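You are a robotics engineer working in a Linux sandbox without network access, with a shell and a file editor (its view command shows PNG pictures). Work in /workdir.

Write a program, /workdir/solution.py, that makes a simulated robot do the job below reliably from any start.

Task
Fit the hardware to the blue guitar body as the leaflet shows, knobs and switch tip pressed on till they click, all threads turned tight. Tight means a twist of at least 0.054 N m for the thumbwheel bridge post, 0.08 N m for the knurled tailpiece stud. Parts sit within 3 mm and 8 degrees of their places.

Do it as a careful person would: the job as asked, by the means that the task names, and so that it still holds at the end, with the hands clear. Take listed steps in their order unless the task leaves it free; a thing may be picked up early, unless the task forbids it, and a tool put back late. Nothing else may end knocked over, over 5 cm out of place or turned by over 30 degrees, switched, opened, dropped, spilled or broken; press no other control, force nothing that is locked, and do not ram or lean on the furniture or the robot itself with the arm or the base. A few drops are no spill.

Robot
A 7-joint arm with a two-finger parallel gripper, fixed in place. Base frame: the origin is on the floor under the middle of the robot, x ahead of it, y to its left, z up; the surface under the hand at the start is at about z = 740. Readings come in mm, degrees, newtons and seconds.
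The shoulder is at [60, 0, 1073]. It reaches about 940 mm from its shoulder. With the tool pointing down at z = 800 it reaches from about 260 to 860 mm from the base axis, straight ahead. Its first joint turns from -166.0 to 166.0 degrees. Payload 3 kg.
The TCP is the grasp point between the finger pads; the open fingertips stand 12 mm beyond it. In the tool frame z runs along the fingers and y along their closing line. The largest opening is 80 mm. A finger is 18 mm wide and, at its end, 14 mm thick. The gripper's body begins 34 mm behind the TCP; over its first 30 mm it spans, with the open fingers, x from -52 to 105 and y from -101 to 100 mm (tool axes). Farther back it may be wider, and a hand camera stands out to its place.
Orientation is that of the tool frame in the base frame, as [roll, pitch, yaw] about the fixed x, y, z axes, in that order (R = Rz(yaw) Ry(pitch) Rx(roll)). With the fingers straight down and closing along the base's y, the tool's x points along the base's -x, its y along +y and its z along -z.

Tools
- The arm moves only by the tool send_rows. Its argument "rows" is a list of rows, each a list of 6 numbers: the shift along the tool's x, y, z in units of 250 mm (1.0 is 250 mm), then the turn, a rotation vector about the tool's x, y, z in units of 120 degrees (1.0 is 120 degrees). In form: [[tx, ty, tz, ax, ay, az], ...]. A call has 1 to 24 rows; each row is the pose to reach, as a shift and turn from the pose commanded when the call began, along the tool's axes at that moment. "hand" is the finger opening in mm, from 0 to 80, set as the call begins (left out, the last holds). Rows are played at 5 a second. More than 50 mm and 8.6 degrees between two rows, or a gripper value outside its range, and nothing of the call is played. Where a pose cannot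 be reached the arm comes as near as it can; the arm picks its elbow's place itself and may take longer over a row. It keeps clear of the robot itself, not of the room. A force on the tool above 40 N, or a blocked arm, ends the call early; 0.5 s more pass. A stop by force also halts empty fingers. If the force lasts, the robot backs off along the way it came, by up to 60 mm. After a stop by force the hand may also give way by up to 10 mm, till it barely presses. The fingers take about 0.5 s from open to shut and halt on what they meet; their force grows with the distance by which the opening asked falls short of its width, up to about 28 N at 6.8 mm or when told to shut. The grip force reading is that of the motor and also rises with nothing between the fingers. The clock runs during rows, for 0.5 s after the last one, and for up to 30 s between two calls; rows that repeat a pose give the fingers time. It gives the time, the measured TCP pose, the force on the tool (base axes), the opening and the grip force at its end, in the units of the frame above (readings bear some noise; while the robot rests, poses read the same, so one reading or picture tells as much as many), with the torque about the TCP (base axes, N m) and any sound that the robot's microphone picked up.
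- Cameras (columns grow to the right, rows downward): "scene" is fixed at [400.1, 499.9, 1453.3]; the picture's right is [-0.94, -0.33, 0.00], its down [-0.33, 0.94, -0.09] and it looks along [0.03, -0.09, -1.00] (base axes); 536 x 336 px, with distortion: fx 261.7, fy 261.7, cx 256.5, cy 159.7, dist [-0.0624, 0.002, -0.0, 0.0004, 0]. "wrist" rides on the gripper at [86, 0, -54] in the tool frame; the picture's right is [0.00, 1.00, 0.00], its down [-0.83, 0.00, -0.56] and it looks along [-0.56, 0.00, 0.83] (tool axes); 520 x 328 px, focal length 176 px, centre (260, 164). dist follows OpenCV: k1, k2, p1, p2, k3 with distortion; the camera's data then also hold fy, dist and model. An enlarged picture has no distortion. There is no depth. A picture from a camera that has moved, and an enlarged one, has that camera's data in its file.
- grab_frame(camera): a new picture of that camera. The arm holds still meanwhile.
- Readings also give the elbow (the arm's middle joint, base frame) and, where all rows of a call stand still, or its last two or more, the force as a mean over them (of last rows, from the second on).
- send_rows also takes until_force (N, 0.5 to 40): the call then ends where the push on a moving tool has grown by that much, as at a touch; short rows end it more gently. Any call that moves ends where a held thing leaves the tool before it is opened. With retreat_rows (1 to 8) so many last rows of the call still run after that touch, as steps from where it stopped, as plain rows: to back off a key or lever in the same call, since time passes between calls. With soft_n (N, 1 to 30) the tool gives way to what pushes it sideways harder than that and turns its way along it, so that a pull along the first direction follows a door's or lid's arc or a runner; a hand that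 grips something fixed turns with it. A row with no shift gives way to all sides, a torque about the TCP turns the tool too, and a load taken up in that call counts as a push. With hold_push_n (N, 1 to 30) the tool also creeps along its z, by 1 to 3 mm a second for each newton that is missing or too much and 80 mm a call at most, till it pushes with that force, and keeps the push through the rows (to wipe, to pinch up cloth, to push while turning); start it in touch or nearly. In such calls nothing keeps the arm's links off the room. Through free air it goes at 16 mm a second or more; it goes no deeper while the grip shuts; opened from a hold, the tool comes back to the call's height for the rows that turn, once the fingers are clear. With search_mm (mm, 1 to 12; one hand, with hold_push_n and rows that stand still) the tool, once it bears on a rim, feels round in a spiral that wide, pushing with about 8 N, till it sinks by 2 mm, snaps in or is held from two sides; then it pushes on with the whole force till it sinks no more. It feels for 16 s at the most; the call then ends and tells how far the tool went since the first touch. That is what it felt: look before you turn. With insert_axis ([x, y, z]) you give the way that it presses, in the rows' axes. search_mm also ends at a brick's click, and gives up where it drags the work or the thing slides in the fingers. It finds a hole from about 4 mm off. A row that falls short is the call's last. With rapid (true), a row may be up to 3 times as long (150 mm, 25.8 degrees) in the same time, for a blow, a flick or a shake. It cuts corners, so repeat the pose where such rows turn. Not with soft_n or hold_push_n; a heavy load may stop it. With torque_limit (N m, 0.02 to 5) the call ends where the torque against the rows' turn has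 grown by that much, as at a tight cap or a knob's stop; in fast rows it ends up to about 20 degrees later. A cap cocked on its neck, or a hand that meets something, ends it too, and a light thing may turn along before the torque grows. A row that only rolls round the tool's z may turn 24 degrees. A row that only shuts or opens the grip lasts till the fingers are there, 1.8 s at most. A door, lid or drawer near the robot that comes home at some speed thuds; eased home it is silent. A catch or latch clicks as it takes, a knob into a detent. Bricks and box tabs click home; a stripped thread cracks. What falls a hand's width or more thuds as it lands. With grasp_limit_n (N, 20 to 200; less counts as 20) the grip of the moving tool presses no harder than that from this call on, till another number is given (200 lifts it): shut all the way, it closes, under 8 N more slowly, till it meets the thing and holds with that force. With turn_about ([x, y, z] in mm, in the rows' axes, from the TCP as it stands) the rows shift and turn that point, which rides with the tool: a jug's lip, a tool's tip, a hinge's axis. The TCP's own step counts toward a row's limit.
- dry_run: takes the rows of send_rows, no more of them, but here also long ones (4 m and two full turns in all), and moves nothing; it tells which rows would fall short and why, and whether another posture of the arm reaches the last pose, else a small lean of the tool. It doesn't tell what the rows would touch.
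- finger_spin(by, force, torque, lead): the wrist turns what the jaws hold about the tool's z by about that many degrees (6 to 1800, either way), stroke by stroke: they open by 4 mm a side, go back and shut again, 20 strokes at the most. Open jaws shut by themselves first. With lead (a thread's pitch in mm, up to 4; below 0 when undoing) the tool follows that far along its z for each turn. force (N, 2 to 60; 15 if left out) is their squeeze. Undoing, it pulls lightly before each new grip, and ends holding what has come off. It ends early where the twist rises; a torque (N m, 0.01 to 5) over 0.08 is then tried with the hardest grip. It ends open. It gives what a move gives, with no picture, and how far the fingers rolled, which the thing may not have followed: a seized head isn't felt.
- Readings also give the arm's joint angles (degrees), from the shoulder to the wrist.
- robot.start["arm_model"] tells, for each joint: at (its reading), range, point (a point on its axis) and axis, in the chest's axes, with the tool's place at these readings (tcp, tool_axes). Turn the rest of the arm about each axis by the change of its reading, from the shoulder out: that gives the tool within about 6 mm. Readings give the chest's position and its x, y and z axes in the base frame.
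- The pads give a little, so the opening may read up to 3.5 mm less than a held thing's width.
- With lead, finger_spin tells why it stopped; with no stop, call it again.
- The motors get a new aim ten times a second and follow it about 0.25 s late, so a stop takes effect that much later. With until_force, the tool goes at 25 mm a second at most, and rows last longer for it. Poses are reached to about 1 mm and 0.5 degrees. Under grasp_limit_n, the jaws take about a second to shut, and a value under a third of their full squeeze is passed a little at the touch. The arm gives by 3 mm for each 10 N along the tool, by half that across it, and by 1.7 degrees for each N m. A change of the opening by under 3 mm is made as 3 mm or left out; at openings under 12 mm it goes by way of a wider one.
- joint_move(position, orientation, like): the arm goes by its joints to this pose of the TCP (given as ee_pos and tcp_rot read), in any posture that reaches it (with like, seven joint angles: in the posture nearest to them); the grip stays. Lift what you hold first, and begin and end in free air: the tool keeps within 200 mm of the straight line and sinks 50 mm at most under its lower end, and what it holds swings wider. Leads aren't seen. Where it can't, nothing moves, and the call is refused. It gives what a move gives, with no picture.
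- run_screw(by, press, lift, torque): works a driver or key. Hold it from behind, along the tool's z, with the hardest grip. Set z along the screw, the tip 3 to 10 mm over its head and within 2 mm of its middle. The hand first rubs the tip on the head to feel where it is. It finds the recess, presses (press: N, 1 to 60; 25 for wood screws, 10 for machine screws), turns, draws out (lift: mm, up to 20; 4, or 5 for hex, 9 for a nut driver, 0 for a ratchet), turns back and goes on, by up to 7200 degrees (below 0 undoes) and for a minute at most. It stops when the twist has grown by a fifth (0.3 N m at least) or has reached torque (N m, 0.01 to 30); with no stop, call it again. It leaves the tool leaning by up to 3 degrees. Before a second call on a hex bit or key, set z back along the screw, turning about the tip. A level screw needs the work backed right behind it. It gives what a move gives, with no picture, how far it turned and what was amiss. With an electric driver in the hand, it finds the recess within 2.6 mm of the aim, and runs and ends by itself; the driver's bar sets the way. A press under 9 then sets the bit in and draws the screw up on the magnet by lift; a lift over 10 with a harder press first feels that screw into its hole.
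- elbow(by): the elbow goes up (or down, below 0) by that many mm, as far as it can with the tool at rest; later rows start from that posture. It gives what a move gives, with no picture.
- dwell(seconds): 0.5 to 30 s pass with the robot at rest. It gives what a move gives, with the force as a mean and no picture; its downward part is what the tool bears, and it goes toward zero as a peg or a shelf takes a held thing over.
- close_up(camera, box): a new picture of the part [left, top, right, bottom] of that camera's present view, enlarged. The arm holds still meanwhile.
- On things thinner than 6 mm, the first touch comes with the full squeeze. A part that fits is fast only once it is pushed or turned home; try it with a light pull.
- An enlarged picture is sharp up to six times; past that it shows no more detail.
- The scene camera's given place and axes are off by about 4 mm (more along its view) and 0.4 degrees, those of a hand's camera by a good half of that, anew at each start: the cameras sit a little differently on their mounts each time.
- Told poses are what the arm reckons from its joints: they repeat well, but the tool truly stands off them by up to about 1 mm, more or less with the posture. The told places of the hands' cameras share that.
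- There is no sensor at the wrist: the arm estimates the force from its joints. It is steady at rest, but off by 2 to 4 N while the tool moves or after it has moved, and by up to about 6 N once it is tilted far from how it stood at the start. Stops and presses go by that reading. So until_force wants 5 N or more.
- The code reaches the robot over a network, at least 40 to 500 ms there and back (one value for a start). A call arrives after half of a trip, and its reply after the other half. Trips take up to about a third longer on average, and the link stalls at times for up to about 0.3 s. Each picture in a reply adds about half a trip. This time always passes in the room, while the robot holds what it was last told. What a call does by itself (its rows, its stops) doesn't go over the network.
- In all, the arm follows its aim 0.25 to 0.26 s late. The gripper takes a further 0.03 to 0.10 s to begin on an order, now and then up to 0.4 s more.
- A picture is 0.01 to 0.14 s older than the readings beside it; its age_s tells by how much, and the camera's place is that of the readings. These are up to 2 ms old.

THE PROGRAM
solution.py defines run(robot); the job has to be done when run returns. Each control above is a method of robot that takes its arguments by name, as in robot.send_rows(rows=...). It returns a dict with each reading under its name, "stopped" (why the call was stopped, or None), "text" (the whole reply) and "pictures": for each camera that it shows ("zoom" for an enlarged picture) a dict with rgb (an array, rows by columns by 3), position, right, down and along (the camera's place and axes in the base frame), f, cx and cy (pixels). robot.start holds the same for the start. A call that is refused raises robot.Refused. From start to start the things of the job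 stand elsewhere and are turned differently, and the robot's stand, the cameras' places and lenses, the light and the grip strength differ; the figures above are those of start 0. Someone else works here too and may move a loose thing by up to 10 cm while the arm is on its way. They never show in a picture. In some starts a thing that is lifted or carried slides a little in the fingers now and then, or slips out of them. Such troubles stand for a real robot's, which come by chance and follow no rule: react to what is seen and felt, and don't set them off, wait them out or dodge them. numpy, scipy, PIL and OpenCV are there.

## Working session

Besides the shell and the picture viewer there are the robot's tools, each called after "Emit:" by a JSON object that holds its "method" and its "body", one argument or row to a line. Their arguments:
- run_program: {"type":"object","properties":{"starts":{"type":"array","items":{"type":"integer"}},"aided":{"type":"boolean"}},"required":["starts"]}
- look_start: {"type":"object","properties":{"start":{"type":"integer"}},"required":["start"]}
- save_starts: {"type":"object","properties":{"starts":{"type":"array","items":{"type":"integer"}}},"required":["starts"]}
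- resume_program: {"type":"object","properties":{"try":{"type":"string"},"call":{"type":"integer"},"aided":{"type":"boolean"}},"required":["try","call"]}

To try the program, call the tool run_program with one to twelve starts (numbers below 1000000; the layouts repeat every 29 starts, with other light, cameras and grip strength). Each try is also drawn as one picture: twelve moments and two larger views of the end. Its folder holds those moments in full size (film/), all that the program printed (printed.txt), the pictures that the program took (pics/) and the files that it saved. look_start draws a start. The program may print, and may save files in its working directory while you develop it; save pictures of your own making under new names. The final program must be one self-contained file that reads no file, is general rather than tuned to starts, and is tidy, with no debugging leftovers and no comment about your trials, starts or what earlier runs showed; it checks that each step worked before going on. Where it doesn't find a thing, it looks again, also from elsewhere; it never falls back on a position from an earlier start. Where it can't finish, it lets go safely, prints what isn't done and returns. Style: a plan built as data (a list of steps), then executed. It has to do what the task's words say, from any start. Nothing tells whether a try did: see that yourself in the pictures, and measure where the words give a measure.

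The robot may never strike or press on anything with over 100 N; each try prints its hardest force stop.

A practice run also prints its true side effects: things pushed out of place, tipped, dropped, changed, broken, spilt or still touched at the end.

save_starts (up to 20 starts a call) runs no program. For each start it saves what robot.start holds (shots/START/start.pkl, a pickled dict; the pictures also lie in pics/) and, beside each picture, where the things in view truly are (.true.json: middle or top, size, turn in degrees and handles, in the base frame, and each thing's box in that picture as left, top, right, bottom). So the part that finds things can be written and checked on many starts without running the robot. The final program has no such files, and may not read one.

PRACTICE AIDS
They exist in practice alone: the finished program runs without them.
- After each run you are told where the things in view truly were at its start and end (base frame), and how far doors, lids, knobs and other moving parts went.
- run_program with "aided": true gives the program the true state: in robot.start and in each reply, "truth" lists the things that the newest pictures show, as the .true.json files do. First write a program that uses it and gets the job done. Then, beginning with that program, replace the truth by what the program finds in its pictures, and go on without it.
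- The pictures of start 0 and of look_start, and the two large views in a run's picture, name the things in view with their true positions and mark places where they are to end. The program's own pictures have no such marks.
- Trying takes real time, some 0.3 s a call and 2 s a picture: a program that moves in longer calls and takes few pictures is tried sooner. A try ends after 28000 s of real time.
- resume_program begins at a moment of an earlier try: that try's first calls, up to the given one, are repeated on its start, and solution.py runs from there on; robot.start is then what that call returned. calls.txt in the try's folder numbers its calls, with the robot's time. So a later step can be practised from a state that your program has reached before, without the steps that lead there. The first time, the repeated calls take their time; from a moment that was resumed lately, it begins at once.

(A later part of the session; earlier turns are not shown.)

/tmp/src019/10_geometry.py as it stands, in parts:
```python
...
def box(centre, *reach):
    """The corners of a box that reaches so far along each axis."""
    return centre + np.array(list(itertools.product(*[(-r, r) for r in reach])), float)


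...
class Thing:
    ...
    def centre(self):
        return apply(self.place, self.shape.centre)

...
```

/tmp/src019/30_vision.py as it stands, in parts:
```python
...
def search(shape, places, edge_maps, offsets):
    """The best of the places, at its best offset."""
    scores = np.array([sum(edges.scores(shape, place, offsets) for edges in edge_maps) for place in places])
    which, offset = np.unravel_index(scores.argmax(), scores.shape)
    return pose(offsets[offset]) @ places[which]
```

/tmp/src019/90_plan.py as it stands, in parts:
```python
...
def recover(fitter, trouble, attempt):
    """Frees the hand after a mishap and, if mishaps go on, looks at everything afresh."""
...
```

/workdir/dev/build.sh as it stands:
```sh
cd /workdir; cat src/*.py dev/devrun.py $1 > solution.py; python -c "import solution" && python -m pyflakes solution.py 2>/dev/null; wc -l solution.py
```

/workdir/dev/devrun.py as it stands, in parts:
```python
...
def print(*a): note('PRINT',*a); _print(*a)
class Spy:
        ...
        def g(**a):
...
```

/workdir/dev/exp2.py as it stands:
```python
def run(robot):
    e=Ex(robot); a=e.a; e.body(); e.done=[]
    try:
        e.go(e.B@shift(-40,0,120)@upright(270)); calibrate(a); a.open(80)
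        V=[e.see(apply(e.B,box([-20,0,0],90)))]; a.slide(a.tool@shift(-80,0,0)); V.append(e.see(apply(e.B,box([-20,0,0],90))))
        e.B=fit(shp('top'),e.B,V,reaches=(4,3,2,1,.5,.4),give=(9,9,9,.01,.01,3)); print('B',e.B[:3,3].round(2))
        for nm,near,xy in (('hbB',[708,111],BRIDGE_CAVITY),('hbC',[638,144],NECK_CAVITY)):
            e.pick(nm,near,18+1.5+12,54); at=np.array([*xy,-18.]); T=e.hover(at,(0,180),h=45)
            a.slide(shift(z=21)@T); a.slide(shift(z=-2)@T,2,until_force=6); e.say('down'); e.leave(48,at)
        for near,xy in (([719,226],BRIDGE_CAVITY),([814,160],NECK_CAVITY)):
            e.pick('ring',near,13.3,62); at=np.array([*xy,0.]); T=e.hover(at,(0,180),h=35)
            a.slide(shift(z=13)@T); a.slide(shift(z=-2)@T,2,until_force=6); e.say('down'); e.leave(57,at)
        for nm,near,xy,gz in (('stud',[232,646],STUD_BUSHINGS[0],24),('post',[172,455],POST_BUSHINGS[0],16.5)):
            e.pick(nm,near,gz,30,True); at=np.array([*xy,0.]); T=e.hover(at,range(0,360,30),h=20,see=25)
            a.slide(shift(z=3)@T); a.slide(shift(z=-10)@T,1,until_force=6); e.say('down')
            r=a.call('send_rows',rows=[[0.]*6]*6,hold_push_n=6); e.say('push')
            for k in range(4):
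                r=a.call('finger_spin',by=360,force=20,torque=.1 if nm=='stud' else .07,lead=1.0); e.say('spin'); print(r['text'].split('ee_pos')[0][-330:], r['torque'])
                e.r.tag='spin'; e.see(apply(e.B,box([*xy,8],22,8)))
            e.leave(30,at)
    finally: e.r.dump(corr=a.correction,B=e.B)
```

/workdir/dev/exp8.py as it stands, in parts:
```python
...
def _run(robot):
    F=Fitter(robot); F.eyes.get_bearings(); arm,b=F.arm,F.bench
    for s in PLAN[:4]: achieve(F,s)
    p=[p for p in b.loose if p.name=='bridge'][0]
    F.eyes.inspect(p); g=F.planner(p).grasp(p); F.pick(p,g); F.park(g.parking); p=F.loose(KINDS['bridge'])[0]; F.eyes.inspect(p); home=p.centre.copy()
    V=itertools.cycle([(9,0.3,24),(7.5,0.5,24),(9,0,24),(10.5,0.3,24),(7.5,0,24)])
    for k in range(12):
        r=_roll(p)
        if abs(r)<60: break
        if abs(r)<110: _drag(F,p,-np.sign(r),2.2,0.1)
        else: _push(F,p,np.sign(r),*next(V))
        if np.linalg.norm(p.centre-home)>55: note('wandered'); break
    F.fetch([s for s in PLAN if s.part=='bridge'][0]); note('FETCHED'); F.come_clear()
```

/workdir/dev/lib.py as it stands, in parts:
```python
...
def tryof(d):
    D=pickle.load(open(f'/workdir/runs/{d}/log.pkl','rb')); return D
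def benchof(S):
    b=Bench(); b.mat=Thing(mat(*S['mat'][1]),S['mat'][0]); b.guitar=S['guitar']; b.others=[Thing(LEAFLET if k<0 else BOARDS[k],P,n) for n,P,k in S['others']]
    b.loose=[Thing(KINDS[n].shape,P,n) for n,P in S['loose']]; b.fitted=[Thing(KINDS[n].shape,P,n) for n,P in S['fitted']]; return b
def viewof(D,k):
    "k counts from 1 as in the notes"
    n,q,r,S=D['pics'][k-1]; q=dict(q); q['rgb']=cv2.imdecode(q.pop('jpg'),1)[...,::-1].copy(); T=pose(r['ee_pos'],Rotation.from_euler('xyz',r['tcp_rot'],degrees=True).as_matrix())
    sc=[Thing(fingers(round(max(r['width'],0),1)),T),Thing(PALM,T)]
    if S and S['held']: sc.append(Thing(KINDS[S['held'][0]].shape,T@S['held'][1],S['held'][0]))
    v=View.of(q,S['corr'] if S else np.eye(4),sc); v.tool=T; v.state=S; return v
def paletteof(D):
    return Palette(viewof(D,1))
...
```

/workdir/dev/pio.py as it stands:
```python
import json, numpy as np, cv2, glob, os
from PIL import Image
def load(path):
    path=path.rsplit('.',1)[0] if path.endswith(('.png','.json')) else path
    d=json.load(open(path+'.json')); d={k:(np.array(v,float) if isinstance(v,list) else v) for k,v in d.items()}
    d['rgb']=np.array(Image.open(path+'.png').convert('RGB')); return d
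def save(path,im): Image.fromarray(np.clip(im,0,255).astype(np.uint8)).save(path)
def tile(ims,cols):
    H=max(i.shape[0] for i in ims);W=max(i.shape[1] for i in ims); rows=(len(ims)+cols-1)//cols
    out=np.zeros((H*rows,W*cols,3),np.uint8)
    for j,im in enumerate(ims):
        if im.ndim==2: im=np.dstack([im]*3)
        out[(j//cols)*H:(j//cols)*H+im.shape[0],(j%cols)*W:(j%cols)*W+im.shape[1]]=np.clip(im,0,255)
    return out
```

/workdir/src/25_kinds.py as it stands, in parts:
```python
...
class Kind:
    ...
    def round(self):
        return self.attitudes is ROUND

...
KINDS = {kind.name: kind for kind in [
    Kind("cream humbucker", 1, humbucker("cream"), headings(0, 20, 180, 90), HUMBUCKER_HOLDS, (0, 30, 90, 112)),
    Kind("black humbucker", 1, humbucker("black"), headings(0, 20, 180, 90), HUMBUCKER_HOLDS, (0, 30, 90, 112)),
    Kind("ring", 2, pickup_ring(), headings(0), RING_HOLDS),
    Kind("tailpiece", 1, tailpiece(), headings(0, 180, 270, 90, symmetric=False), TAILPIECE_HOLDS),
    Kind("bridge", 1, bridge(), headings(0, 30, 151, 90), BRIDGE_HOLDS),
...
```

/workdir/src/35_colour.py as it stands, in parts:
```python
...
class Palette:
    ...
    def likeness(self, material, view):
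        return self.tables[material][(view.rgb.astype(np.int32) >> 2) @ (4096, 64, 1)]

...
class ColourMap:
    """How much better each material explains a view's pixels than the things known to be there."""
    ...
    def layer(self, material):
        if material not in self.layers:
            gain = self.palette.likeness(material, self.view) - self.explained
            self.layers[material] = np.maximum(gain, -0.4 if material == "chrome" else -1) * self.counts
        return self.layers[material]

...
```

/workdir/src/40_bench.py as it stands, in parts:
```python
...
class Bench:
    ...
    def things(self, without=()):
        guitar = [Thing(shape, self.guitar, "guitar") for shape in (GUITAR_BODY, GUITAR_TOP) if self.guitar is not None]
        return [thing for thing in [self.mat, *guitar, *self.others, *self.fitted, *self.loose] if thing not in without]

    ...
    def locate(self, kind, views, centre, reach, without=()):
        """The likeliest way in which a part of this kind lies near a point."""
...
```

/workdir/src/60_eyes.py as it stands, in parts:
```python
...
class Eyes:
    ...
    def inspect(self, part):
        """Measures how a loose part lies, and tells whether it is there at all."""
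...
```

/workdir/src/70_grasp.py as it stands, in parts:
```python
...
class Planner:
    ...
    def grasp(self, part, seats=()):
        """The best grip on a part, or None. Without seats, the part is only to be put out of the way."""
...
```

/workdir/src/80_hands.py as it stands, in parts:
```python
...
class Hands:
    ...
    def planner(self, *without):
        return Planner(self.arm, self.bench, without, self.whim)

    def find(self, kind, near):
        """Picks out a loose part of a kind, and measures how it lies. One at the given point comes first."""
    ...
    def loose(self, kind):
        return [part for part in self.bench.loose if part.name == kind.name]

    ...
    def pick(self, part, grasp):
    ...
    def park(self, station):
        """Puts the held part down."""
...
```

```bash
cd /workdir && python - <<'EOF'
s=open('dev/exp8.py').read()
s=s.replace("""    p=[p for p in b.loose if p.name=='bridge'][0]
    F.eyes.inspect(p); g=F.planner(p).grasp(p); F.pick(p,g); F.park(g.parking); p=F.loose(KINDS['bridge'])[0]; F.eyes.inspect(p); home=p.centre.copy()
""","""    for k in range(4):
        try:
            p=F.find(KINDS['bridge'],np.zeros(3)); g=F.planner(p).grasp(p); F.pick(p,g); F.park(g.parking); break
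        except Trouble as e: recover(F,e,0)
    p=F.find(KINDS['bridge'],np.zeros(3)); home=p.centre.copy()
""")
open('dev/exp8.py','w').write(s)
EOF
sh dev/build.sh dev/exp8.py
```

```text
2672 solution.py
```

Emit:
{"method": "run_program", "body": {
  "starts": [24]
}}

```text
start 24: the program ran to its end; ended at 2014 s after 1331 calls; force stops 0; side effects: none; picture: runs/029_start24/film.png
truly, at the start (base frame, mm): blue guitar body middle [533.0, 376.0, 771.0], turned -46.0 degrees; cream humbucker middle [712.0, 169.0, 763.0], turned -43.0 degrees; pickup ring middle [790.0, 226.0, 752.0], turned -45.0 degrees; black humbucker middle [735.0, 38.0, 763.0], turned -152.0 degrees; pickup ring middle [876.0, 182.0, 753.0], turned -14.0 degrees; guitar bridge middle [435.0, 638.0, 747.0], turned 145.0 degrees; gold tailpiece middle [290.0, 614.0, 761.0], turned 165.0 degrees; switch washer middle [661.0, 88.0, 758.0], turned -45.0 degrees; thumbwheel bridge post middle [319.0, 529.0, 752.0], turned -130.0 degrees; knurled tailpiece stud middle [260.0, 510.0, 761.0], turned 28.0 degrees; thumbwheel bridge post middle [392.0, 676.0, 761.0], turned -163.0 degrees; knurled tailpiece stud middle [164.0, 601.0, 761.0], turned 144.0 degrees; gold volume knob middle [215.0, 556.0, 756.0], turned 83.0 degrees; black tone knob middle [126.0, 562.0, 751.0], turned 156.0 degrees; gold volume knob middle [212.0, 619.0, 756.0], turned 132.0 degrees; black tone knob middle [292.0, 740.0, 753.0], turned -142.0 degrees
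truly, at the end (base frame, mm): blue guitar body middle [533.0, 376.0, 771.0], turned -46.0 degrees; pickup ring middle [531.0, 381.0, 787.0], turned -46.0 degrees; black humbucker middle [531.0, 382.0, 780.0], turned -46.0 degrees; guitar bridge middle [432.0, 499.0, 790.0], turned 90.0 degrees; gold tailpiece middle [290.0, 614.0, 761.0], turned 165.0 degrees; thumbwheel bridge post middle [319.0, 529.0, 752.0], turned -130.0 degrees; knurled tailpiece stud middle [260.0, 510.0, 761.0], turned 28.0 degrees; thumbwheel bridge post middle [392.0, 676.0, 761.0], turned -163.0 degrees; knurled tailpiece stud middle [164.0, 601.0, 761.0], turned 144.0 degrees; gold volume knob middle [215.0, 556.0, 756.0], turned 83.0 degrees; black tone knob middle [126.0, 562.0, 751.0], turned 156.0 degrees; gold volume knob middle [212.0, 619.0, 756.0], turned 132.0 degrees; black tone knob middle [292.0, 740.0, 753.0], turned -142.0 degrees; bridge parts board middle [285.0, 617.0, 748.0], turned -45.0 degrees; hardware leaflet middle [667.0, 710.0, 873.0], turned -55.0 degrees; guitar slide box middle [144.0, 773.0, 755.0], turned 45.0 degrees
Trouble: the ring slipped out of the fingers.
The ring is not where it was.
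Trouble: the ring does not go onto its seat.
Trouble: the ring does not go onto its seat.
Trouble: the ring does not go onto its seat.
Trouble: the ring slipped out of the fingers.
The ring is not where it was.
Trouble: the ring does not go onto its seat.
Trouble: the ring does not go onto its seat.
```

```bash
cd /workdir && grep -h 'TRIAL\|CRASH\|FETCH\|wander\|PRINT' runs/029*/notes.txt | cut -c1-140 | head -40
```

```text
#180 p40 t276 PRINT Trouble: the ring slipped out of the fingers.
#180 p40 t276 PRINT The ring is not where it was.
#298 p61 t449 PRINT Trouble: the ring does not go onto its seat.
#381 p76 t571 PRINT Trouble: the ring does not go onto its seat.
#643 p136 t968 PRINT Trouble: the ring does not go onto its seat.
#681 p142 t1018 PRINT Trouble: the ring slipped out of the fingers.
#681 p142 t1018 PRINT The ring is not where it was.
#1039 p232 t1551 PRINT Trouble: the ring does not go onto its seat.
#1123 p247 t1688 PRINT Trouble: the ring does not go onto its seat.
#1253 p272 t1876 TRIAL 89 drag -1 2.2 0.1 -> 151 moved 7 True
#1268 p274 t1905 TRIAL 151 push 1 9 0.3 24 -> 90 moved 16 True
#1289 p278 t1939 TRIAL 90 drag -1 2.2 0.1 -> 151 moved 6 True
#1304 p280 t1967 TRIAL 151 push 1 7.5 0.5 24 -> 0 moved 21 True
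#1321 p283 t1992 FETCHED
```

```bash
cd /workdir && grep -v '^ ' runs/029*/notes.txt | awk '{n=substr($1,2)+0} n>=160 && n<=400' | cut -c1-190
```

```text
#164 p38 t250 inspect ring ([790.4 226 752.9] 0 [0.83 0.69 1.66])
#164 p38 t250 pick ring 0 w 49 (0 0 4) 63 cost 0 tool [-0 -0 -1] held [0 0 -1] [0 -0 13.8] park None
#170 p39 t260 glance [-0.1 0.1 -0.2] 674 760
#180 p40 t276 at call < follow < slide < present < lay
#180 p40 t276 PRINT Trouble: the ring slipped out of the fingers.
#180 p40 t276 PRINT The ring is not where it was.
#192 p42 t288 measured [535.7 377.5 784.6] [1078 1443]
#192 p42 t288 STEP 2 ring rss 311
#204 p45 t300 found ring [544 395 792] 7 1.39
#212 p47 t313 inspect ring ([876.4 182.2 752.8] 0 [0.92 0.8 1.97])
#212 p47 t313 pick ring 0 w 9.3 (0 40.85 4) 23.3 cost 0.1 tool [0.13 -0 -0.99] held [0.13 0 -0.99] [-0.6 -40.8 14.2] park 0
#217 p48 t321 glance [-0 -0.4 -0.1] 639 730
#228 p49 t335 grip [-0.6 0.1 -0.6] [0.4 -0.2 0] (0.8 0.79)
#240 p51 t351 inspect ring ([767.2 132.5 752.6] 0 [0.85 0.82 1.95])
#240 p51 t351 pick ring 0 w 49 (0 0 4) 63 cost 0 tool [0 -0 -1] held [0 0 -1] [0 -0 13.8] park None
#245 p52 t356 glance [0.1 0.2 -0.2] 666 760
#258 p54 t375 grip [-0.5 -0 3.1] [0.2 0.1 0.1] (0.79 0.51)
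#260 p55 t376 register [-0.25 -0.1 0.27] 965 1583
#264 p55 t381 lowered [-0.6 -1] 14.9
#273 p57 t390 grip [0.2 0 -0.2] [-0 1.9 0] (0.77 0.77)
#275 p58 t392 register [0.01 0.07 -0.21] 977 1598
#279 p58 t397 lowered [-0 -0.8] 15.5
#280 p58 t414 searched 12.8
#290 p60 t424 grip [0 -0 -0.7] [-0 5 0] (0.6 0.78)
#292 p61 t425 register [-0.01 -0.17 0.06] 961 1730
#296 p61 t431 lowered [-0 -0.2] 15
#297 p61 t447 searched 5.7
#298 p61 t449 at lay < carry_out < _carry2
#298 p61 t449 PRINT Trouble: the ring does not go onto its seat.
#304 p62 t458 grip [0 -0 -0.2] [0 1.1 0] (0.83 0.82)
#318 p64 t477 measured [535.7 377.5 784.4] [1002 1317]
#318 p64 t477 STEP 2 ring rss 315
#326 p66 t485 inspect ring ([765.8 132.2 752.5] 0 [0.86 0.86 2.04])
#326 p66 t485 pick ring 0 w 49 (0 0 4) 63 cost 0 tool [0 0 -1] held [0 0 -1] [0 -0 13.8] park None
#332 p67 t496 glance [-0.1 -0.5 -0.2] 685 760
#345 p69 t514 grip [-1.1 -0 -1] [0.4 -0.2 0] (0.82 0.83)
#347 p70 t515 register [0.01 0.02 0.08] 941 1717
#350 p70 t520 lowered [0 -0.1] 8.2
#359 p72 t529 grip [0 0 -0.2] [0.1 -1.7 0] (0.81 0.81)
#361 p73 t530 register [-0.06 0.14 -0.09] 925 1668
#364 p73 t535 lowered [-0.2 -0.5] 8.6
#365 p73 t545 searched 7.2
#374 p75 t554 grip [-0 0 -0.1] [0 -0.9 -0] (0.79 0.79)
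#376 p76 t555 register [0.1 -0.31 -0.14] 867 1565
#379 p76 t560 lowered [0 -0.6] 9.1
#380 p76 t569 searched 7.4
#381 p76 t571 at lay < carry_out < _carry2
#381 p76 t571 PRINT Trouble: the ring does not go onto its seat.
#387 p77 t579 grip [-0.1 -0 -0] [-0 -0.6 0.1] (0.76 0.76)
```

```bash
cd /workdir && grep -v '^ ' runs/029*/notes.txt | awk '{n=substr($1,2)+0} n>400' | grep -v 'register\|glance\| grip ' | cut -c1-170 | head -120 | awk '!/found/ || /ring/'
```

```text
#413 p82 t617 measured [535.8 377.5 784.6] [1012 1350]
#452 p92 t663 found ring [768 133 752] 0 1.88
#460 p94 t700 inspect ring None
#579 p124 t837 STEP 2 ring rss 427
#587 p126 t878 inspect ring ([767.4 132.9 752.9] 0 [0.86 0.67 1.68])
#587 p126 t878 pick ring 0 w 49 (0 -12 4) 63 cost 0 tool [-0 -0 -1] held [0 0 -1] [12 -0 13.8] park None
#611 p130 t911 lowered [0.1 -0.6] 6.3
#625 p133 t927 lowered [-0.2 -0.8] 6.2
#626 p133 t933 searched 6.1
#640 p136 t948 lowered [-0.5 -0.9] 6.2
#641 p136 t965 searched 6
#643 p136 t968 at lay < carry_out < _carry2
#643 p136 t968 PRINT Trouble: the ring does not go onto its seat.
#662 p139 t995 measured [535.7 377.7 784.5] [978 1430]
#662 p139 t995 STEP 2 ring rss 427
#670 p141 t1003 inspect ring ([768.5 142.5 752.6] 0 [0.84 0.81 1.91])
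#670 p141 t1003 pick ring 0 w 49 (0 0 4) 63 cost 0 tool [0 -0 -1] held [0 0 -1] [0 -0 13.8] park None
#681 p142 t1018 at call < follow < travel < present < lay
#681 p142 t1018 PRINT Trouble: the ring slipped out of the fingers.
#681 p142 t1018 PRINT The ring is not where it was.
#705 p147 t1056 measured [535.8 377.6 784.4] [1006 1480]
#746 p157 t1104 found ring [735 218 752] 0 1.53
#853 p187 t1258 STEP 2 ring rss 454
#983 p222 t1461 inspect ring ([735 217.6 752.6] 0 [0.95 0.73 1.87])
#983 p222 t1461 pick ring 0 w 49 (0 12 4) 63 cost 0 tool [-0 -0 -1] held [0 0 -1] [-12 0 13.8] park None
#1007 p226 t1494 lowered [-0.4 -1] 6.1
#1021 p229 t1510 lowered [-0.5 -0.6] 6.1
#1022 p229 t1516 searched 6
#1036 p232 t1532 lowered [-0.2 -0.8] 6
#1037 p232 t1549 searched 5.9
#1039 p232 t1551 at lay < carry_out < _carry2
#1039 p232 t1551 PRINT Trouble: the ring does not go onto its seat.
#1058 p235 t1579 measured [535.8 377.5 784.4] [1008 1441]
#1058 p235 t1579 STEP 2 ring rss 454
#1066 p237 t1586 inspect ring ([769.7 130.5 752.9] 0 [0.9 0.72 1.81])
#1066 p237 t1586 pick ring 0 w 49 (0 -12 4) 63 cost 0 tool [-0 0 -1] held [0 0 -1] [-12 0 13.8] park None
#1090 p241 t1621 lowered [-0.3 -0.8] 7.4
#1104 p244 t1636 lowered [0.1 -0.8] 7.7
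#1105 p244 t1653 searched 7.2
#1120 p247 t1668 lowered [-0.2 0.2] 6.8
#1121 p247 t1686 searched 6.7
#1123 p247 t1688 at lay < carry_out < _carry2
#1123 p247 t1688 PRINT Trouble: the ring does not go onto its seat.
#1144 p250 t1717 measured [535.9 377.5 784.4] [986 1461]
#1144 p250 t1717 STEP 3 ring rss 454
#1152 p252 t1726 inspect ring ([771.6 130.3 752.5] 0 [0.81 0.7 1.67])
#1152 p252 t1726 pick ring 0 w 49 (0 0 4) 63 cost 0 tool [0 0 -1] held [0 0 -1] [0 -0 13.8] park None
#1176 p256 t1759 lowered [-0.3 -0.2] -0.7
#1185 p258 t1768 confirm ring [-0.9 1.2 0.1] [-0.6 0.2 0.1] 960 1234
#1192 p260 t1777 inspect bridge ([435 639.1 747.8] 90 [0.45 0.5 0.63])
#1199 p262 t1789 inspect bridge ([435.2 638.9 747.8] 89 [0.49 0.54 0.72])
#1199 p262 t1789 pick bridge 89 w 9 (-4.5 40 4.5) 23 cost 1.4 tool [0 -0.02 -1] held [-0 -1 -0] [40 4.5 7.5] park 90
#1225 p266 t1831 inspect bridge ([760.9 138.2 759.1] 90 [0.51 0.46 0.63])
#1232 p268 t1842 inspect bridge ([762.2 138.1 756.5] 89 [0.53 0.55 0.81])
#1246 p270 t1868 inspect bridge ([755.5 136.5 755.4] 151 [0.55 0.81 0.83])
#1253 p272 t1876 inspect bridge ([755.4 136.5 755.5] 151 [0.54 0.8 0.85])
#1253 p272 t1876 TRIAL 89 drag -1 2.2 0.1 -> 151 moved 7 True
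#1268 p274 t1905 inspect bridge ([770.7 140.4 756.4] 90 [0.51 0.63 0.9])
#1268 p274 t1905 TRIAL 151 push 1 9 0.3 24 -> 90 moved 16 True
#1282 p276 t1930 inspect bridge ([764.9 138.7 755.6] 151 [0.51 0.82 0.84])
#1289 p278 t1939 inspect bridge ([764.9 138.9 755.8] 151 [0.5 0.8 0.81])
#1289 p278 t1939 TRIAL 90 drag -1 2.2 0.1 -> 151 moved 6 True
#1304 p280 t1967 inspect bridge ([785.7 143.8 755.2] 0 [0.59 0.57 1.21])
#1304 p280 t1967 TRIAL 151 push 1 7.5 0.5 24 -> 0 moved 21 True
#1311 p282 t1977 inspect bridge ([785.5 143.9 755.2] 0 [0.66 0.52 1.18])
#1311 p282 t1977 pick bridge 0 w 14 (0 0 6.5) 28 cost 0 tool [0 0 -1] held [0 0 -1] [0 -0 16] park None
#1321 p283 t1992 FETCHED
#1331 p284 t2014 END cpu 301 rss 454
```

```bash
cd /workdir && python dev/see.py 029_start24 43 44 45 93 94 130; cat src/35_colour.py
```

```text
# ---------------------------------------------------------------------------
# Colours, and finding things by their colours and edges.
# ---------------------------------------------------------------------------

# Each material from deep shade to glare, in a light that gives the mat the colour MAT_GREEN. Gold also mirrors the mat.
MAT_GREEN = (95, 112, 95)
COLOURS = {
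    "mat": [(42, 50, 42), (65, 76, 64), (91, 107, 90), (118, 136, 116)],
    "walnut": [(60, 43, 33), (90, 66, 52), (120, 90, 74), (150, 116, 98)],
    "maple": [(87, 63, 39), (140, 110, 75), (198, 162, 116), (254, 207, 152), (310, 250, 185)],
    "bare wood": [(12, 29, 38), (45, 30, 18), (76, 49, 29), (111, 78, 52), (148, 103, 68), (189, 135, 85)],
    "blue": [(13, 28, 37), (20, 45, 62), (38, 86, 128), (60, 102, 144), (104, 131, 164), (140, 156, 182),
             (180, 186, 204)],
    "paper": [(48, 73, 97), (106, 122, 130), (109, 103, 94), (184, 170, 156), (225, 210, 194)],
    "cream": [(99, 83, 61), (150, 132, 105), (207, 184, 148), (255, 226, 188), (320, 290, 240)],
    "black": [(20, 17, 15), (40, 36, 34), (60, 55, 52), (90, 84, 78)],
    "chrome": [(65, 60, 52), (101, 94, 84), (147, 137, 125), (207, 194, 181), (280, 262, 245), (400, 400, 400)],
    "gold": [(75, 42, 8), (102, 65, 10), (146, 104, 35), (215, 160, 54), (290, 224, 105), (380, 300, 150),
             (450, 380, 224), (80, 66, 22), (116, 88, 16), (165, 125, 30)],
    "amber": [(87, 53, 10), (130, 85, 20), (182, 120, 30), (200, 140, 60), (241, 181, 112), (280, 208, 153)],
    "orange": [(90, 42, 10), (140, 68, 18), (192, 100, 32), (220, 130, 80)],
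}


def greenish(rgb):
    red, green, blue = np.moveaxis(rgb.astype(float), -1, 0)
    return (green > 1.02 * red + 2) & (green > 1.02 * blue + 2)


class Palette:
    """How like each material the colours of one camera are."""

    def __init__(self, view):
        gain = np.median(view.rgb[greenish(view.rgb)], axis=0) / MAT_GREEN
        bins = self.tint(np.indices((64, 64, 64)).reshape(3, -1).T * 4 + 1.5)
        self.tables = {None: np.ones(len(bins), np.float32)}
        for material, colours in COLOURS.items():
            tints = self.tint(np.minimum([0.6 * np.array(colours[0]), *colours] * gain, 255))
            likeness = [self.nearness(bins, tint) for tint in tints]
            self.tables[material] = np.max([0.5 * likeness[0], *likeness[1:]], 0)

    @staticmethod
    def tint(rgb):
        red, green, blue = np.log(rgb + 25, dtype=np.float32).T
        return np.c_[(red - green) / 0.05, (blue - green) / 0.075, (red + 2 * green + blue) / 0.8]

    @staticmethod
    def nearness(tints, tint):
        return 1 / (1 + np.square(np.square(tints - tint).sum(-1) / 4))

    def likeness(self, material, view):
        return self.tables[material][(view.rgb.astype(np.int32) >> 2) @ (4096, 64, 1)]

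    def plainness(self, view, where):
        """How like the usual colour of a region each pixel is."""
        tints = self.tint(view.rgb.reshape(-1, 3).astype(float)).reshape(view.rgb.shape)
        return self.nearness(tints, np.median(tints[where], axis=0)) if where.any() else 0.0


def patches(view, shape, place):
    """The polygons (in 16ths of a pixel) that a shape covers in a view, with their materials, from far to near."""
    camera = inverse(view.camera) @ place
    eye = inverse(camera)[:3, 3]
    pieces = [(solid.points, solid.material)
              for solid in sorted(shape.solids, key=lambda solid: -np.square(solid.centre - eye).sum())]
    pieces += [(outline, material) for outline, normal, material in shape.markings if normal @ (eye - outline[0]) > 0]
    for points, material in pieces:
        points = apply(camera, points)
        ahead = points[:, 2] > 20
        if not ahead.all():
            front, behind = points[ahead, None], points[~ahead]
            cuts = front + (behind - front) * (front[..., 2:] - 20) / (front[..., 2:] - behind[:, 2:])
            points = np.vstack([points[ahead], cuts.reshape(-1, 3)])
        if len(points):
            yield cv2.convexHull(np.int32(16 * (view.middle + view.focal * points[:, :2] / points[:, 2:]))), material


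class ColourMap:
    """How much better each material explains a view's pixels than the things known to be there."""

    def __init__(self, view, palette, known, frame, scale):
        view, filled = view.levelled(frame, scale)
        self.view, self.palette, self.layers = view, palette, {}
        masks = {material: np.zeros(view.size[::-1], np.uint8) for material in ("mat", "table", "paper", None)}
        for thing in [*known, *view.screens]:
            for polygon, material in patches(view, thing.shape, thing.place):
                mask = masks.setdefault(material, np.zeros_like(masks[None]))
                cv2.fillConvexPoly(mask, polygon, 1, shift=4)
        brush = np.ones((2 * int(np.ceil(scale)) + 1,) * 2)
        unknown = masks[None] + cv2.dilate(masks["paper"], brush, iterations=3)
        self.counts, table = np.float32(filled & (masks["mat"] > unknown)), masks.pop("table")
        fits = [cv2.dilate(mask, brush) * palette.likeness(material, view) for material, mask in masks.items()]
        self.explained = np.max([*fits, table * palette.plainness(view, table * self.counts > 0)], 0).astype(np.float32)

    def layer(self, material):
        if material not in self.layers:
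            gain = self.palette.likeness(material, self.view) - self.explained
            self.layers[material] = np.maximum(gain, -0.4 if material == "chrome" else -1) * self.counts
        return self.layers[material]

    def scores(self, shape, attitude, centres):
        """With the shape's centre at each point: the area (square mm) it explains anew, and the share of it in view."""
        result = np.zeros((2, len(centres)))
        pixels = self.view.project(centres)[0]
        seen = self.view.inside(pixels, -1)
        if not seen.any():
            return result
        middle = centres[seen].mean(0)
        pieces = list(patches(self.view, shape, pose(middle) @ attitude @ pose(-shape.centre)))
        materials = sorted({material for _, material in pieces if material})
        corners = np.vstack([polygon[:, 0] for polygon, _ in pieces]) // 16
        low, size = corners.min(0), np.ptp(corners, axis=0) + 2
        template = np.zeros((*size[::-1], len(materials)), np.float32)
        for polygon, material in pieces:
            cv2.fillConvexPoly(template, polygon - 16 * low, [float(material == m) for m in materials], shift=4)
        pixel, distance = self.view.project(middle)
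        moves = np.round(pixels[seen] - pixel).astype(int)
        first = moves.min(0)

        def overlap(image, weights):
            window = cv2.warpAffine(image, np.c_[np.eye(2), -low - first], size + moves.max(0) - first,
                                    flags=cv2.INTER_NEAREST)
            return cv2.matchTemplate(window, weights, cv2.TM_CCORR)[tuple((moves - first).T[::-1])]

        result[0, seen] = sum(overlap(self.layer(material), template[..., k]) for k, material in enumerate(materials))
        result[1, seen] = overlap(self.counts, template.sum(2)) / max(template.sum(), 1)
        return result * [[(distance / self.view.focal) ** 2], [1]]

    def blobs(self, material, radius, centres):
        """How much more of a material there is within a radius of each point than round about, and if it is in view."""
        pixels, depth = self.view.project(centres)
        seen = self.view.inside(pixels, 0)
        layer, scale = np.maximum(self.layer(material), 0), self.view.focal / np.median(depth)
        inner, outer = (cv2.GaussianBlur(layer, (0, 0), k * radius * scale) for k in (0.5, 1.0))
        return np.array([ndimage.map_coordinates(image, pixels.T[::-1], order=0) * seen
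                         for image in (inner - 1.5 * outer, self.counts)])


def mean_over_views(results):
    total, share = sum(results)
    return total / np.maximum(share, 1)


def by_colour(maps, shape):
    """A function that scores a shape in an attitude at many centres by the area that it explains."""
    return lambda attitude, centres: mean_over_views(colours.scores(shape, attitude, centres) for colours in maps)


def peaks(scores, centres, count, apart):
    """The indices of the highest scores at places well apart."""
    scores, found = scores.copy(), []
    for _ in range(count):
        found.append(scores.argmax())
        scores[np.linalg.norm(centres - centres[found[-1]], axis=1) < apart] = -np.inf
    return found


def likeliest(score, shape, attitudes, centres):
    """The highest score of a shape in any of the attitudes at any of the centres, and its place there."""
    scores = np.array([score(attitude, centres) for attitude in attitudes])
    which, spot = np.unravel_index(scores.argmax(), scores.shape)
    return scores.max(), pose(centres[spot]) @ attitudes[which] @ pose(-shape.centre)


def improve(score, shape, place, axes, steps, reach=0):
    """Turns and shifts a shape, step by step, to where it scores highest. The first shift may reach farther."""
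    for step, axis in itertools.product(steps, axes):
        attitudes = [pose(axes=place[:3, :3]) @ turn(axis, angle) for angle in sorted({0, step, -step})]
        offsets = lattice((2.4 + reach, 2.4 + reach, 4), 1.2 if reach else 0.8)
        (best, place), reach = likeliest(score, shape, attitudes, apply(place, shape.centre) + offsets), 0
    return best, place
```

View /tmp/o.png

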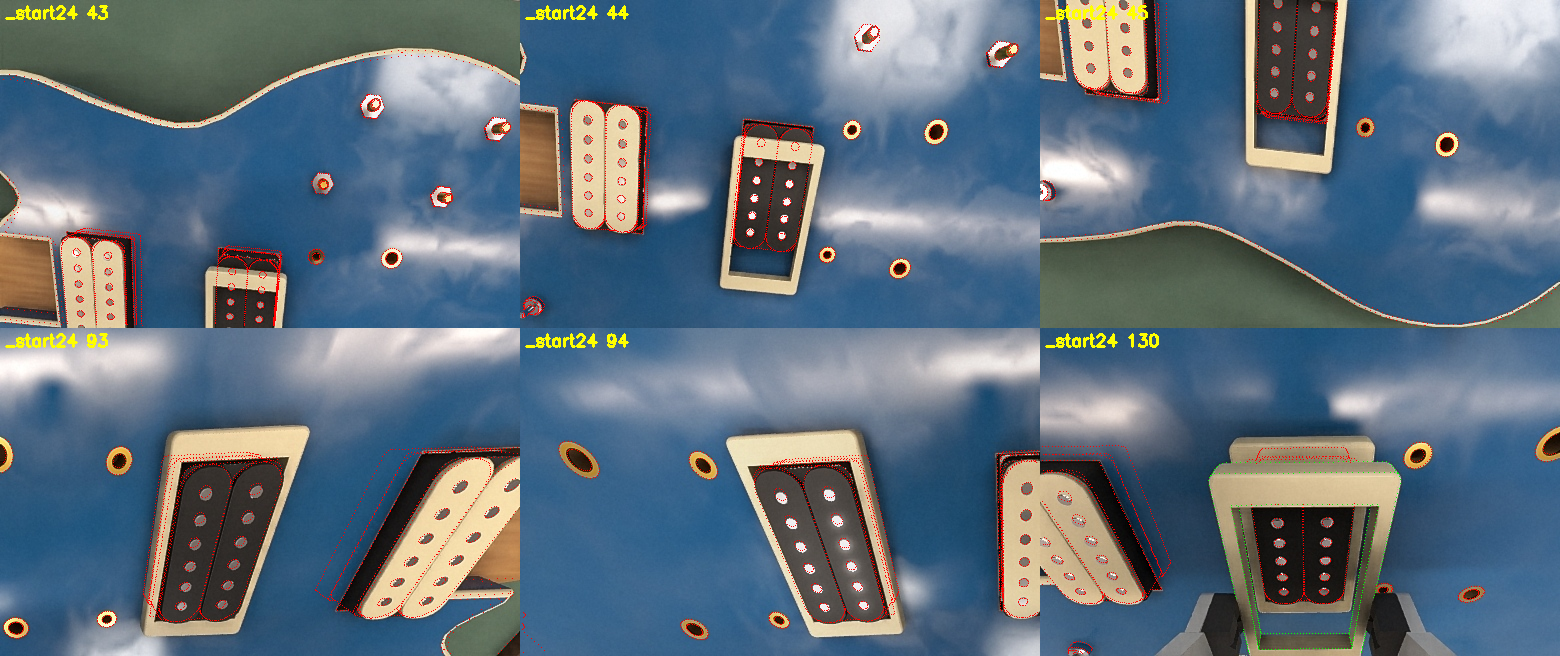

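```bash
cd /workdir && cat > /tmp/t1.py <<'EOF'
exec(open('/workdir/dev/lib.py').read())
D=tryof('029_start24'); pal=paletteof(D)
k=KINDS['ring']
V=[viewof(D,i) for i in (93,94)]; b=benchof(V[0].state); b.palette=pal
print([(p.name,p.centre.round()) for p in b.loose if p.name=='ring'],[p.name for p in b.fitted])
for c in ((544,395,792),(531.5,381.5,787.5)):
    g=b.locate(k,V,np.array(c,float),(13,13,10),[]); print(g and (g.part.centre.round(1),np.round([g.area,g.edges,g.merit],2)))
c=np.array([531.5,381.5,787.5]); m=ColourMap(V[0],pal,b.things(),box(c,70,70,20),2.0)
ims=[m.view.rgb,*[np.dstack([np.uint8(np.clip(x,0,1)*255)]*3) for x in (m.explained,m.layer('cream'),m.counts,pal.likeness('cream',m.view))]]
save('/tmp/o.png',np.hstack(ims))
EOF
OMP_NUM_THREADS=1 python /tmp/t1.py
```

```text
[('ring', array([768., 133., 752.]))] ['black humbucker', 'cream humbucker']
(array([532.3, 382.8, 794.4]), array([0.08, 0.36, 0.22]))
(array([532. , 382.8, 787.7]), array([0.21, 0.62, 0.52]))
```

View /tmp/o.png

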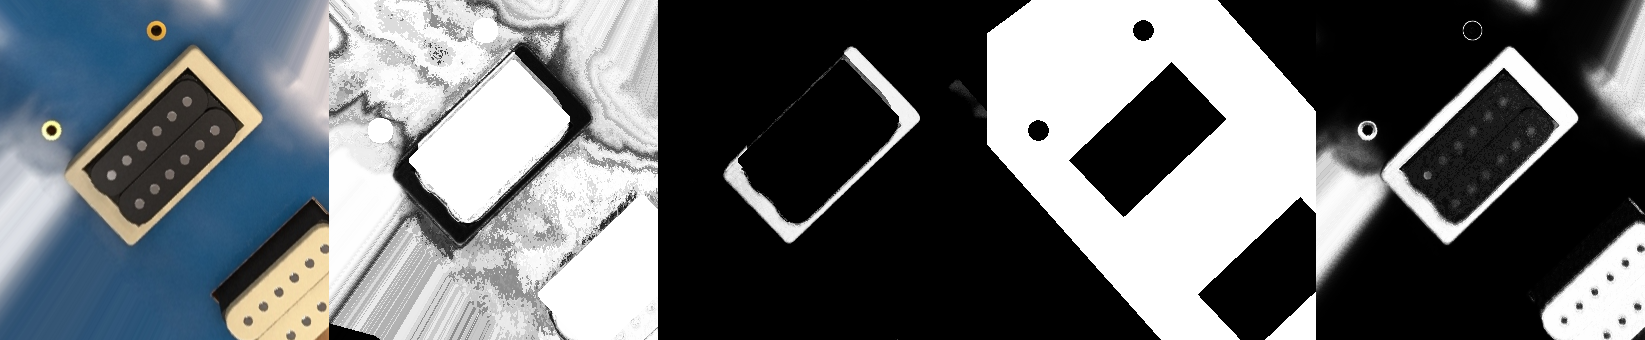

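```bash
cd /workdir && for d in runs/01[5-9]_* runs/02[0-9]_*; do [ -f $d/notes.txt ] && grep -B1 'slipped out' $d/notes.txt | grep -v '^--\|^ \|run_path' | paste - - | sed "s#^#${d#runs/} #" | cut -c1-170; done; ls -d runs/01[5-9]_* | wc -l; grep -n 'def overlaps' -A8 src/10_geometry.py
```

```text
015_start0 #75 p20 t146 at call < swing_to < travel < present < lay	#75 p20 t146 PRINT Trouble: the black humbucker slipped out of the fingers.
016_start10 #719 p112 t1412 at call < follow < slide < travel < present	#719 p112 t1412 PRINT Trouble: the tailpiece slipped out of the fingers.
016_start13 #126 p31 t202 at call < follow < travel < present < lay	#126 p31 t202 PRINT Trouble: the cream humbucker slipped out of the fingers.
016_start5 #1067 p186 t2189 at call < grip < pick < fetch < carry_out	#1067 p186 t2189 PRINT Trouble: the gold knob slipped out of the fingers.
017_start2 #889 p135 t1718 at call < follow < feel < pick < fetch	#889 p135 t1718 PRINT Trouble: the bridge slipped out of the fingers.
018_start17 #183 p42 t314 at call < follow < feel < lower < lay	#183 p42 t314 PRINT Trouble: the ring slipped out of the fingers.
022_start24 #98 p25 t170 glance [-0.1 -0.2 -0] 266 390	#104 p25 t181 PRINT Trouble: the bridge slipped out of the fingers.
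025_start26 #134 p31 t211 at call < follow < travel < present < lay	#134 p31 t211 PRINT Trouble: the cream humbucker slipped out of the fingers.
029_start24 #180 p40 t276 at call < follow < slide < present < lay	#180 p40 t276 PRINT Trouble: the ring slipped out of the fingers.
029_start24 #681 p142 t1018 at call < follow < travel < present < lay	#681 p142 t1018 PRINT Trouble: the ring slipped out of the fingers.
40
226:    def overlaps(self, other):
227-        """Whether the two could not both be where they are."""
228-        small, big = sorted((self, other), key=lambda thing: thing.shape.radius)
229-        points = apply(inverse(big.place) @ small.place, small.shape.at)
230-        return np.linalg.norm(small.centre - big.centre) < 8 or big.shape.contains(points).mean() > 0.2
231-
232-    def hides(self, points, eye):
233-        if not (np.linalg.norm(np.cross(unit(eye - points), self.centre - points), axis=1) < self.shape.radius).any():
234-            return np.zeros(len(points), bool)
```

```bash
cd /workdir && python - <<'EOF'
import glob,re,collections,numpy as np
S=collections.defaultdict(list)
for f in glob.glob('runs/01[6-9]_*/notes.txt'):
    for l in open(f):
        m=re.search(r'confirm (.*?) \[.*\] (\d+) (\d+)$',l)
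        if m: S[m[1]].append(int(m[2])/max(int(m[3]),1))
for k,v in S.items(): print('%-16s'%k,len(v),np.percentile(v,[0,5,25,50,100]).round(2))
EOF
sed -n '/^def edge_support/,/^def /p' src/30_vision.py | head -30
```

```text
black humbucker  28 [0.5  0.52 0.55 0.57 0.62]
cream humbucker  27 [0.55 0.55 0.56 0.57 0.6 ]
ring             95 [0.49 0.66 0.71 0.74 0.86]
stud             53 [0.61 0.69 0.73 0.75 0.8 ]
post             47 [0.57 0.6  0.65 0.69 0.78]
bridge           43 [0.25 0.33 0.54 0.57 0.62]
tailpiece        40 [0.46 0.48 0.52 0.56 0.63]
gold knob        40 [0.55 0.58 0.63 0.64 0.7 ]
black knob       40 [0.58 0.65 0.68 0.69 0.74]
washer           20 [0.69 0.75 0.77 0.79 0.82]
tip              20 [0.66 0.69 0.74 0.76 0.83]
def edge_support(shape, place, views, screens=(), slack=0.3):
    """The length of the shape's visible edges that the views bear out, and their whole length."""
    borne = whole = 0.0
    for view in views:
        chosen, found, normals, scale, weight = view.match(shape, place, slack, screens)
        error = view.misfit(apply(place, shape.at[chosen]), found, normals, scale)[0]
        borne += (weight * np.exp(-0.5 * (error / np.maximum(slack, 0.8 / scale)) ** 2)).sum()
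        whole += shape.length[chosen].sum()
    return borne, whole


class EdgeMap:
    """A view's edges by direction, widened so that roughly placed shapes can be scored on them."""

    DIRECTIONS = 8

    def __init__(self, view, near, grain):
        self.view = view
        scale = view.focal / view.project(near)[1]
        size = np.round(view.size * min(1.0, 3.0 / grain / scale)).astype(int)
        image = cv2.resize(view.rgb.astype(np.float32), size, interpolation=cv2.INTER_AREA)
        image = cv2.GaussianBlur(image, (0, 0), 0.8)
        dx, dy = (cv2.Sobel(image, cv2.CV_32F, *order, scale=1 / 8) for order in ((1, 0), (0, 1)))
        xx, xy, yy = (dx * dx).sum(2), (dx * dy).sum(2), (dy * dy).sum(2)
        brightness = cv2.blur(image.mean(2), (5, 5)) + 40
        self.size = np.round(view.size * min(1.0, 1.5 / grain / scale)).astype(int)
        layers = []
        for angle in np.arange(self.DIRECTIONS) * np.pi / self.DIRECTIONS:
            c, s = np.float32(np.cos(angle)), np.float32(np.sin(angle))
            across = np.maximum(c * c * xx + 2 * c * s * xy + s * s * yy, 0)
```

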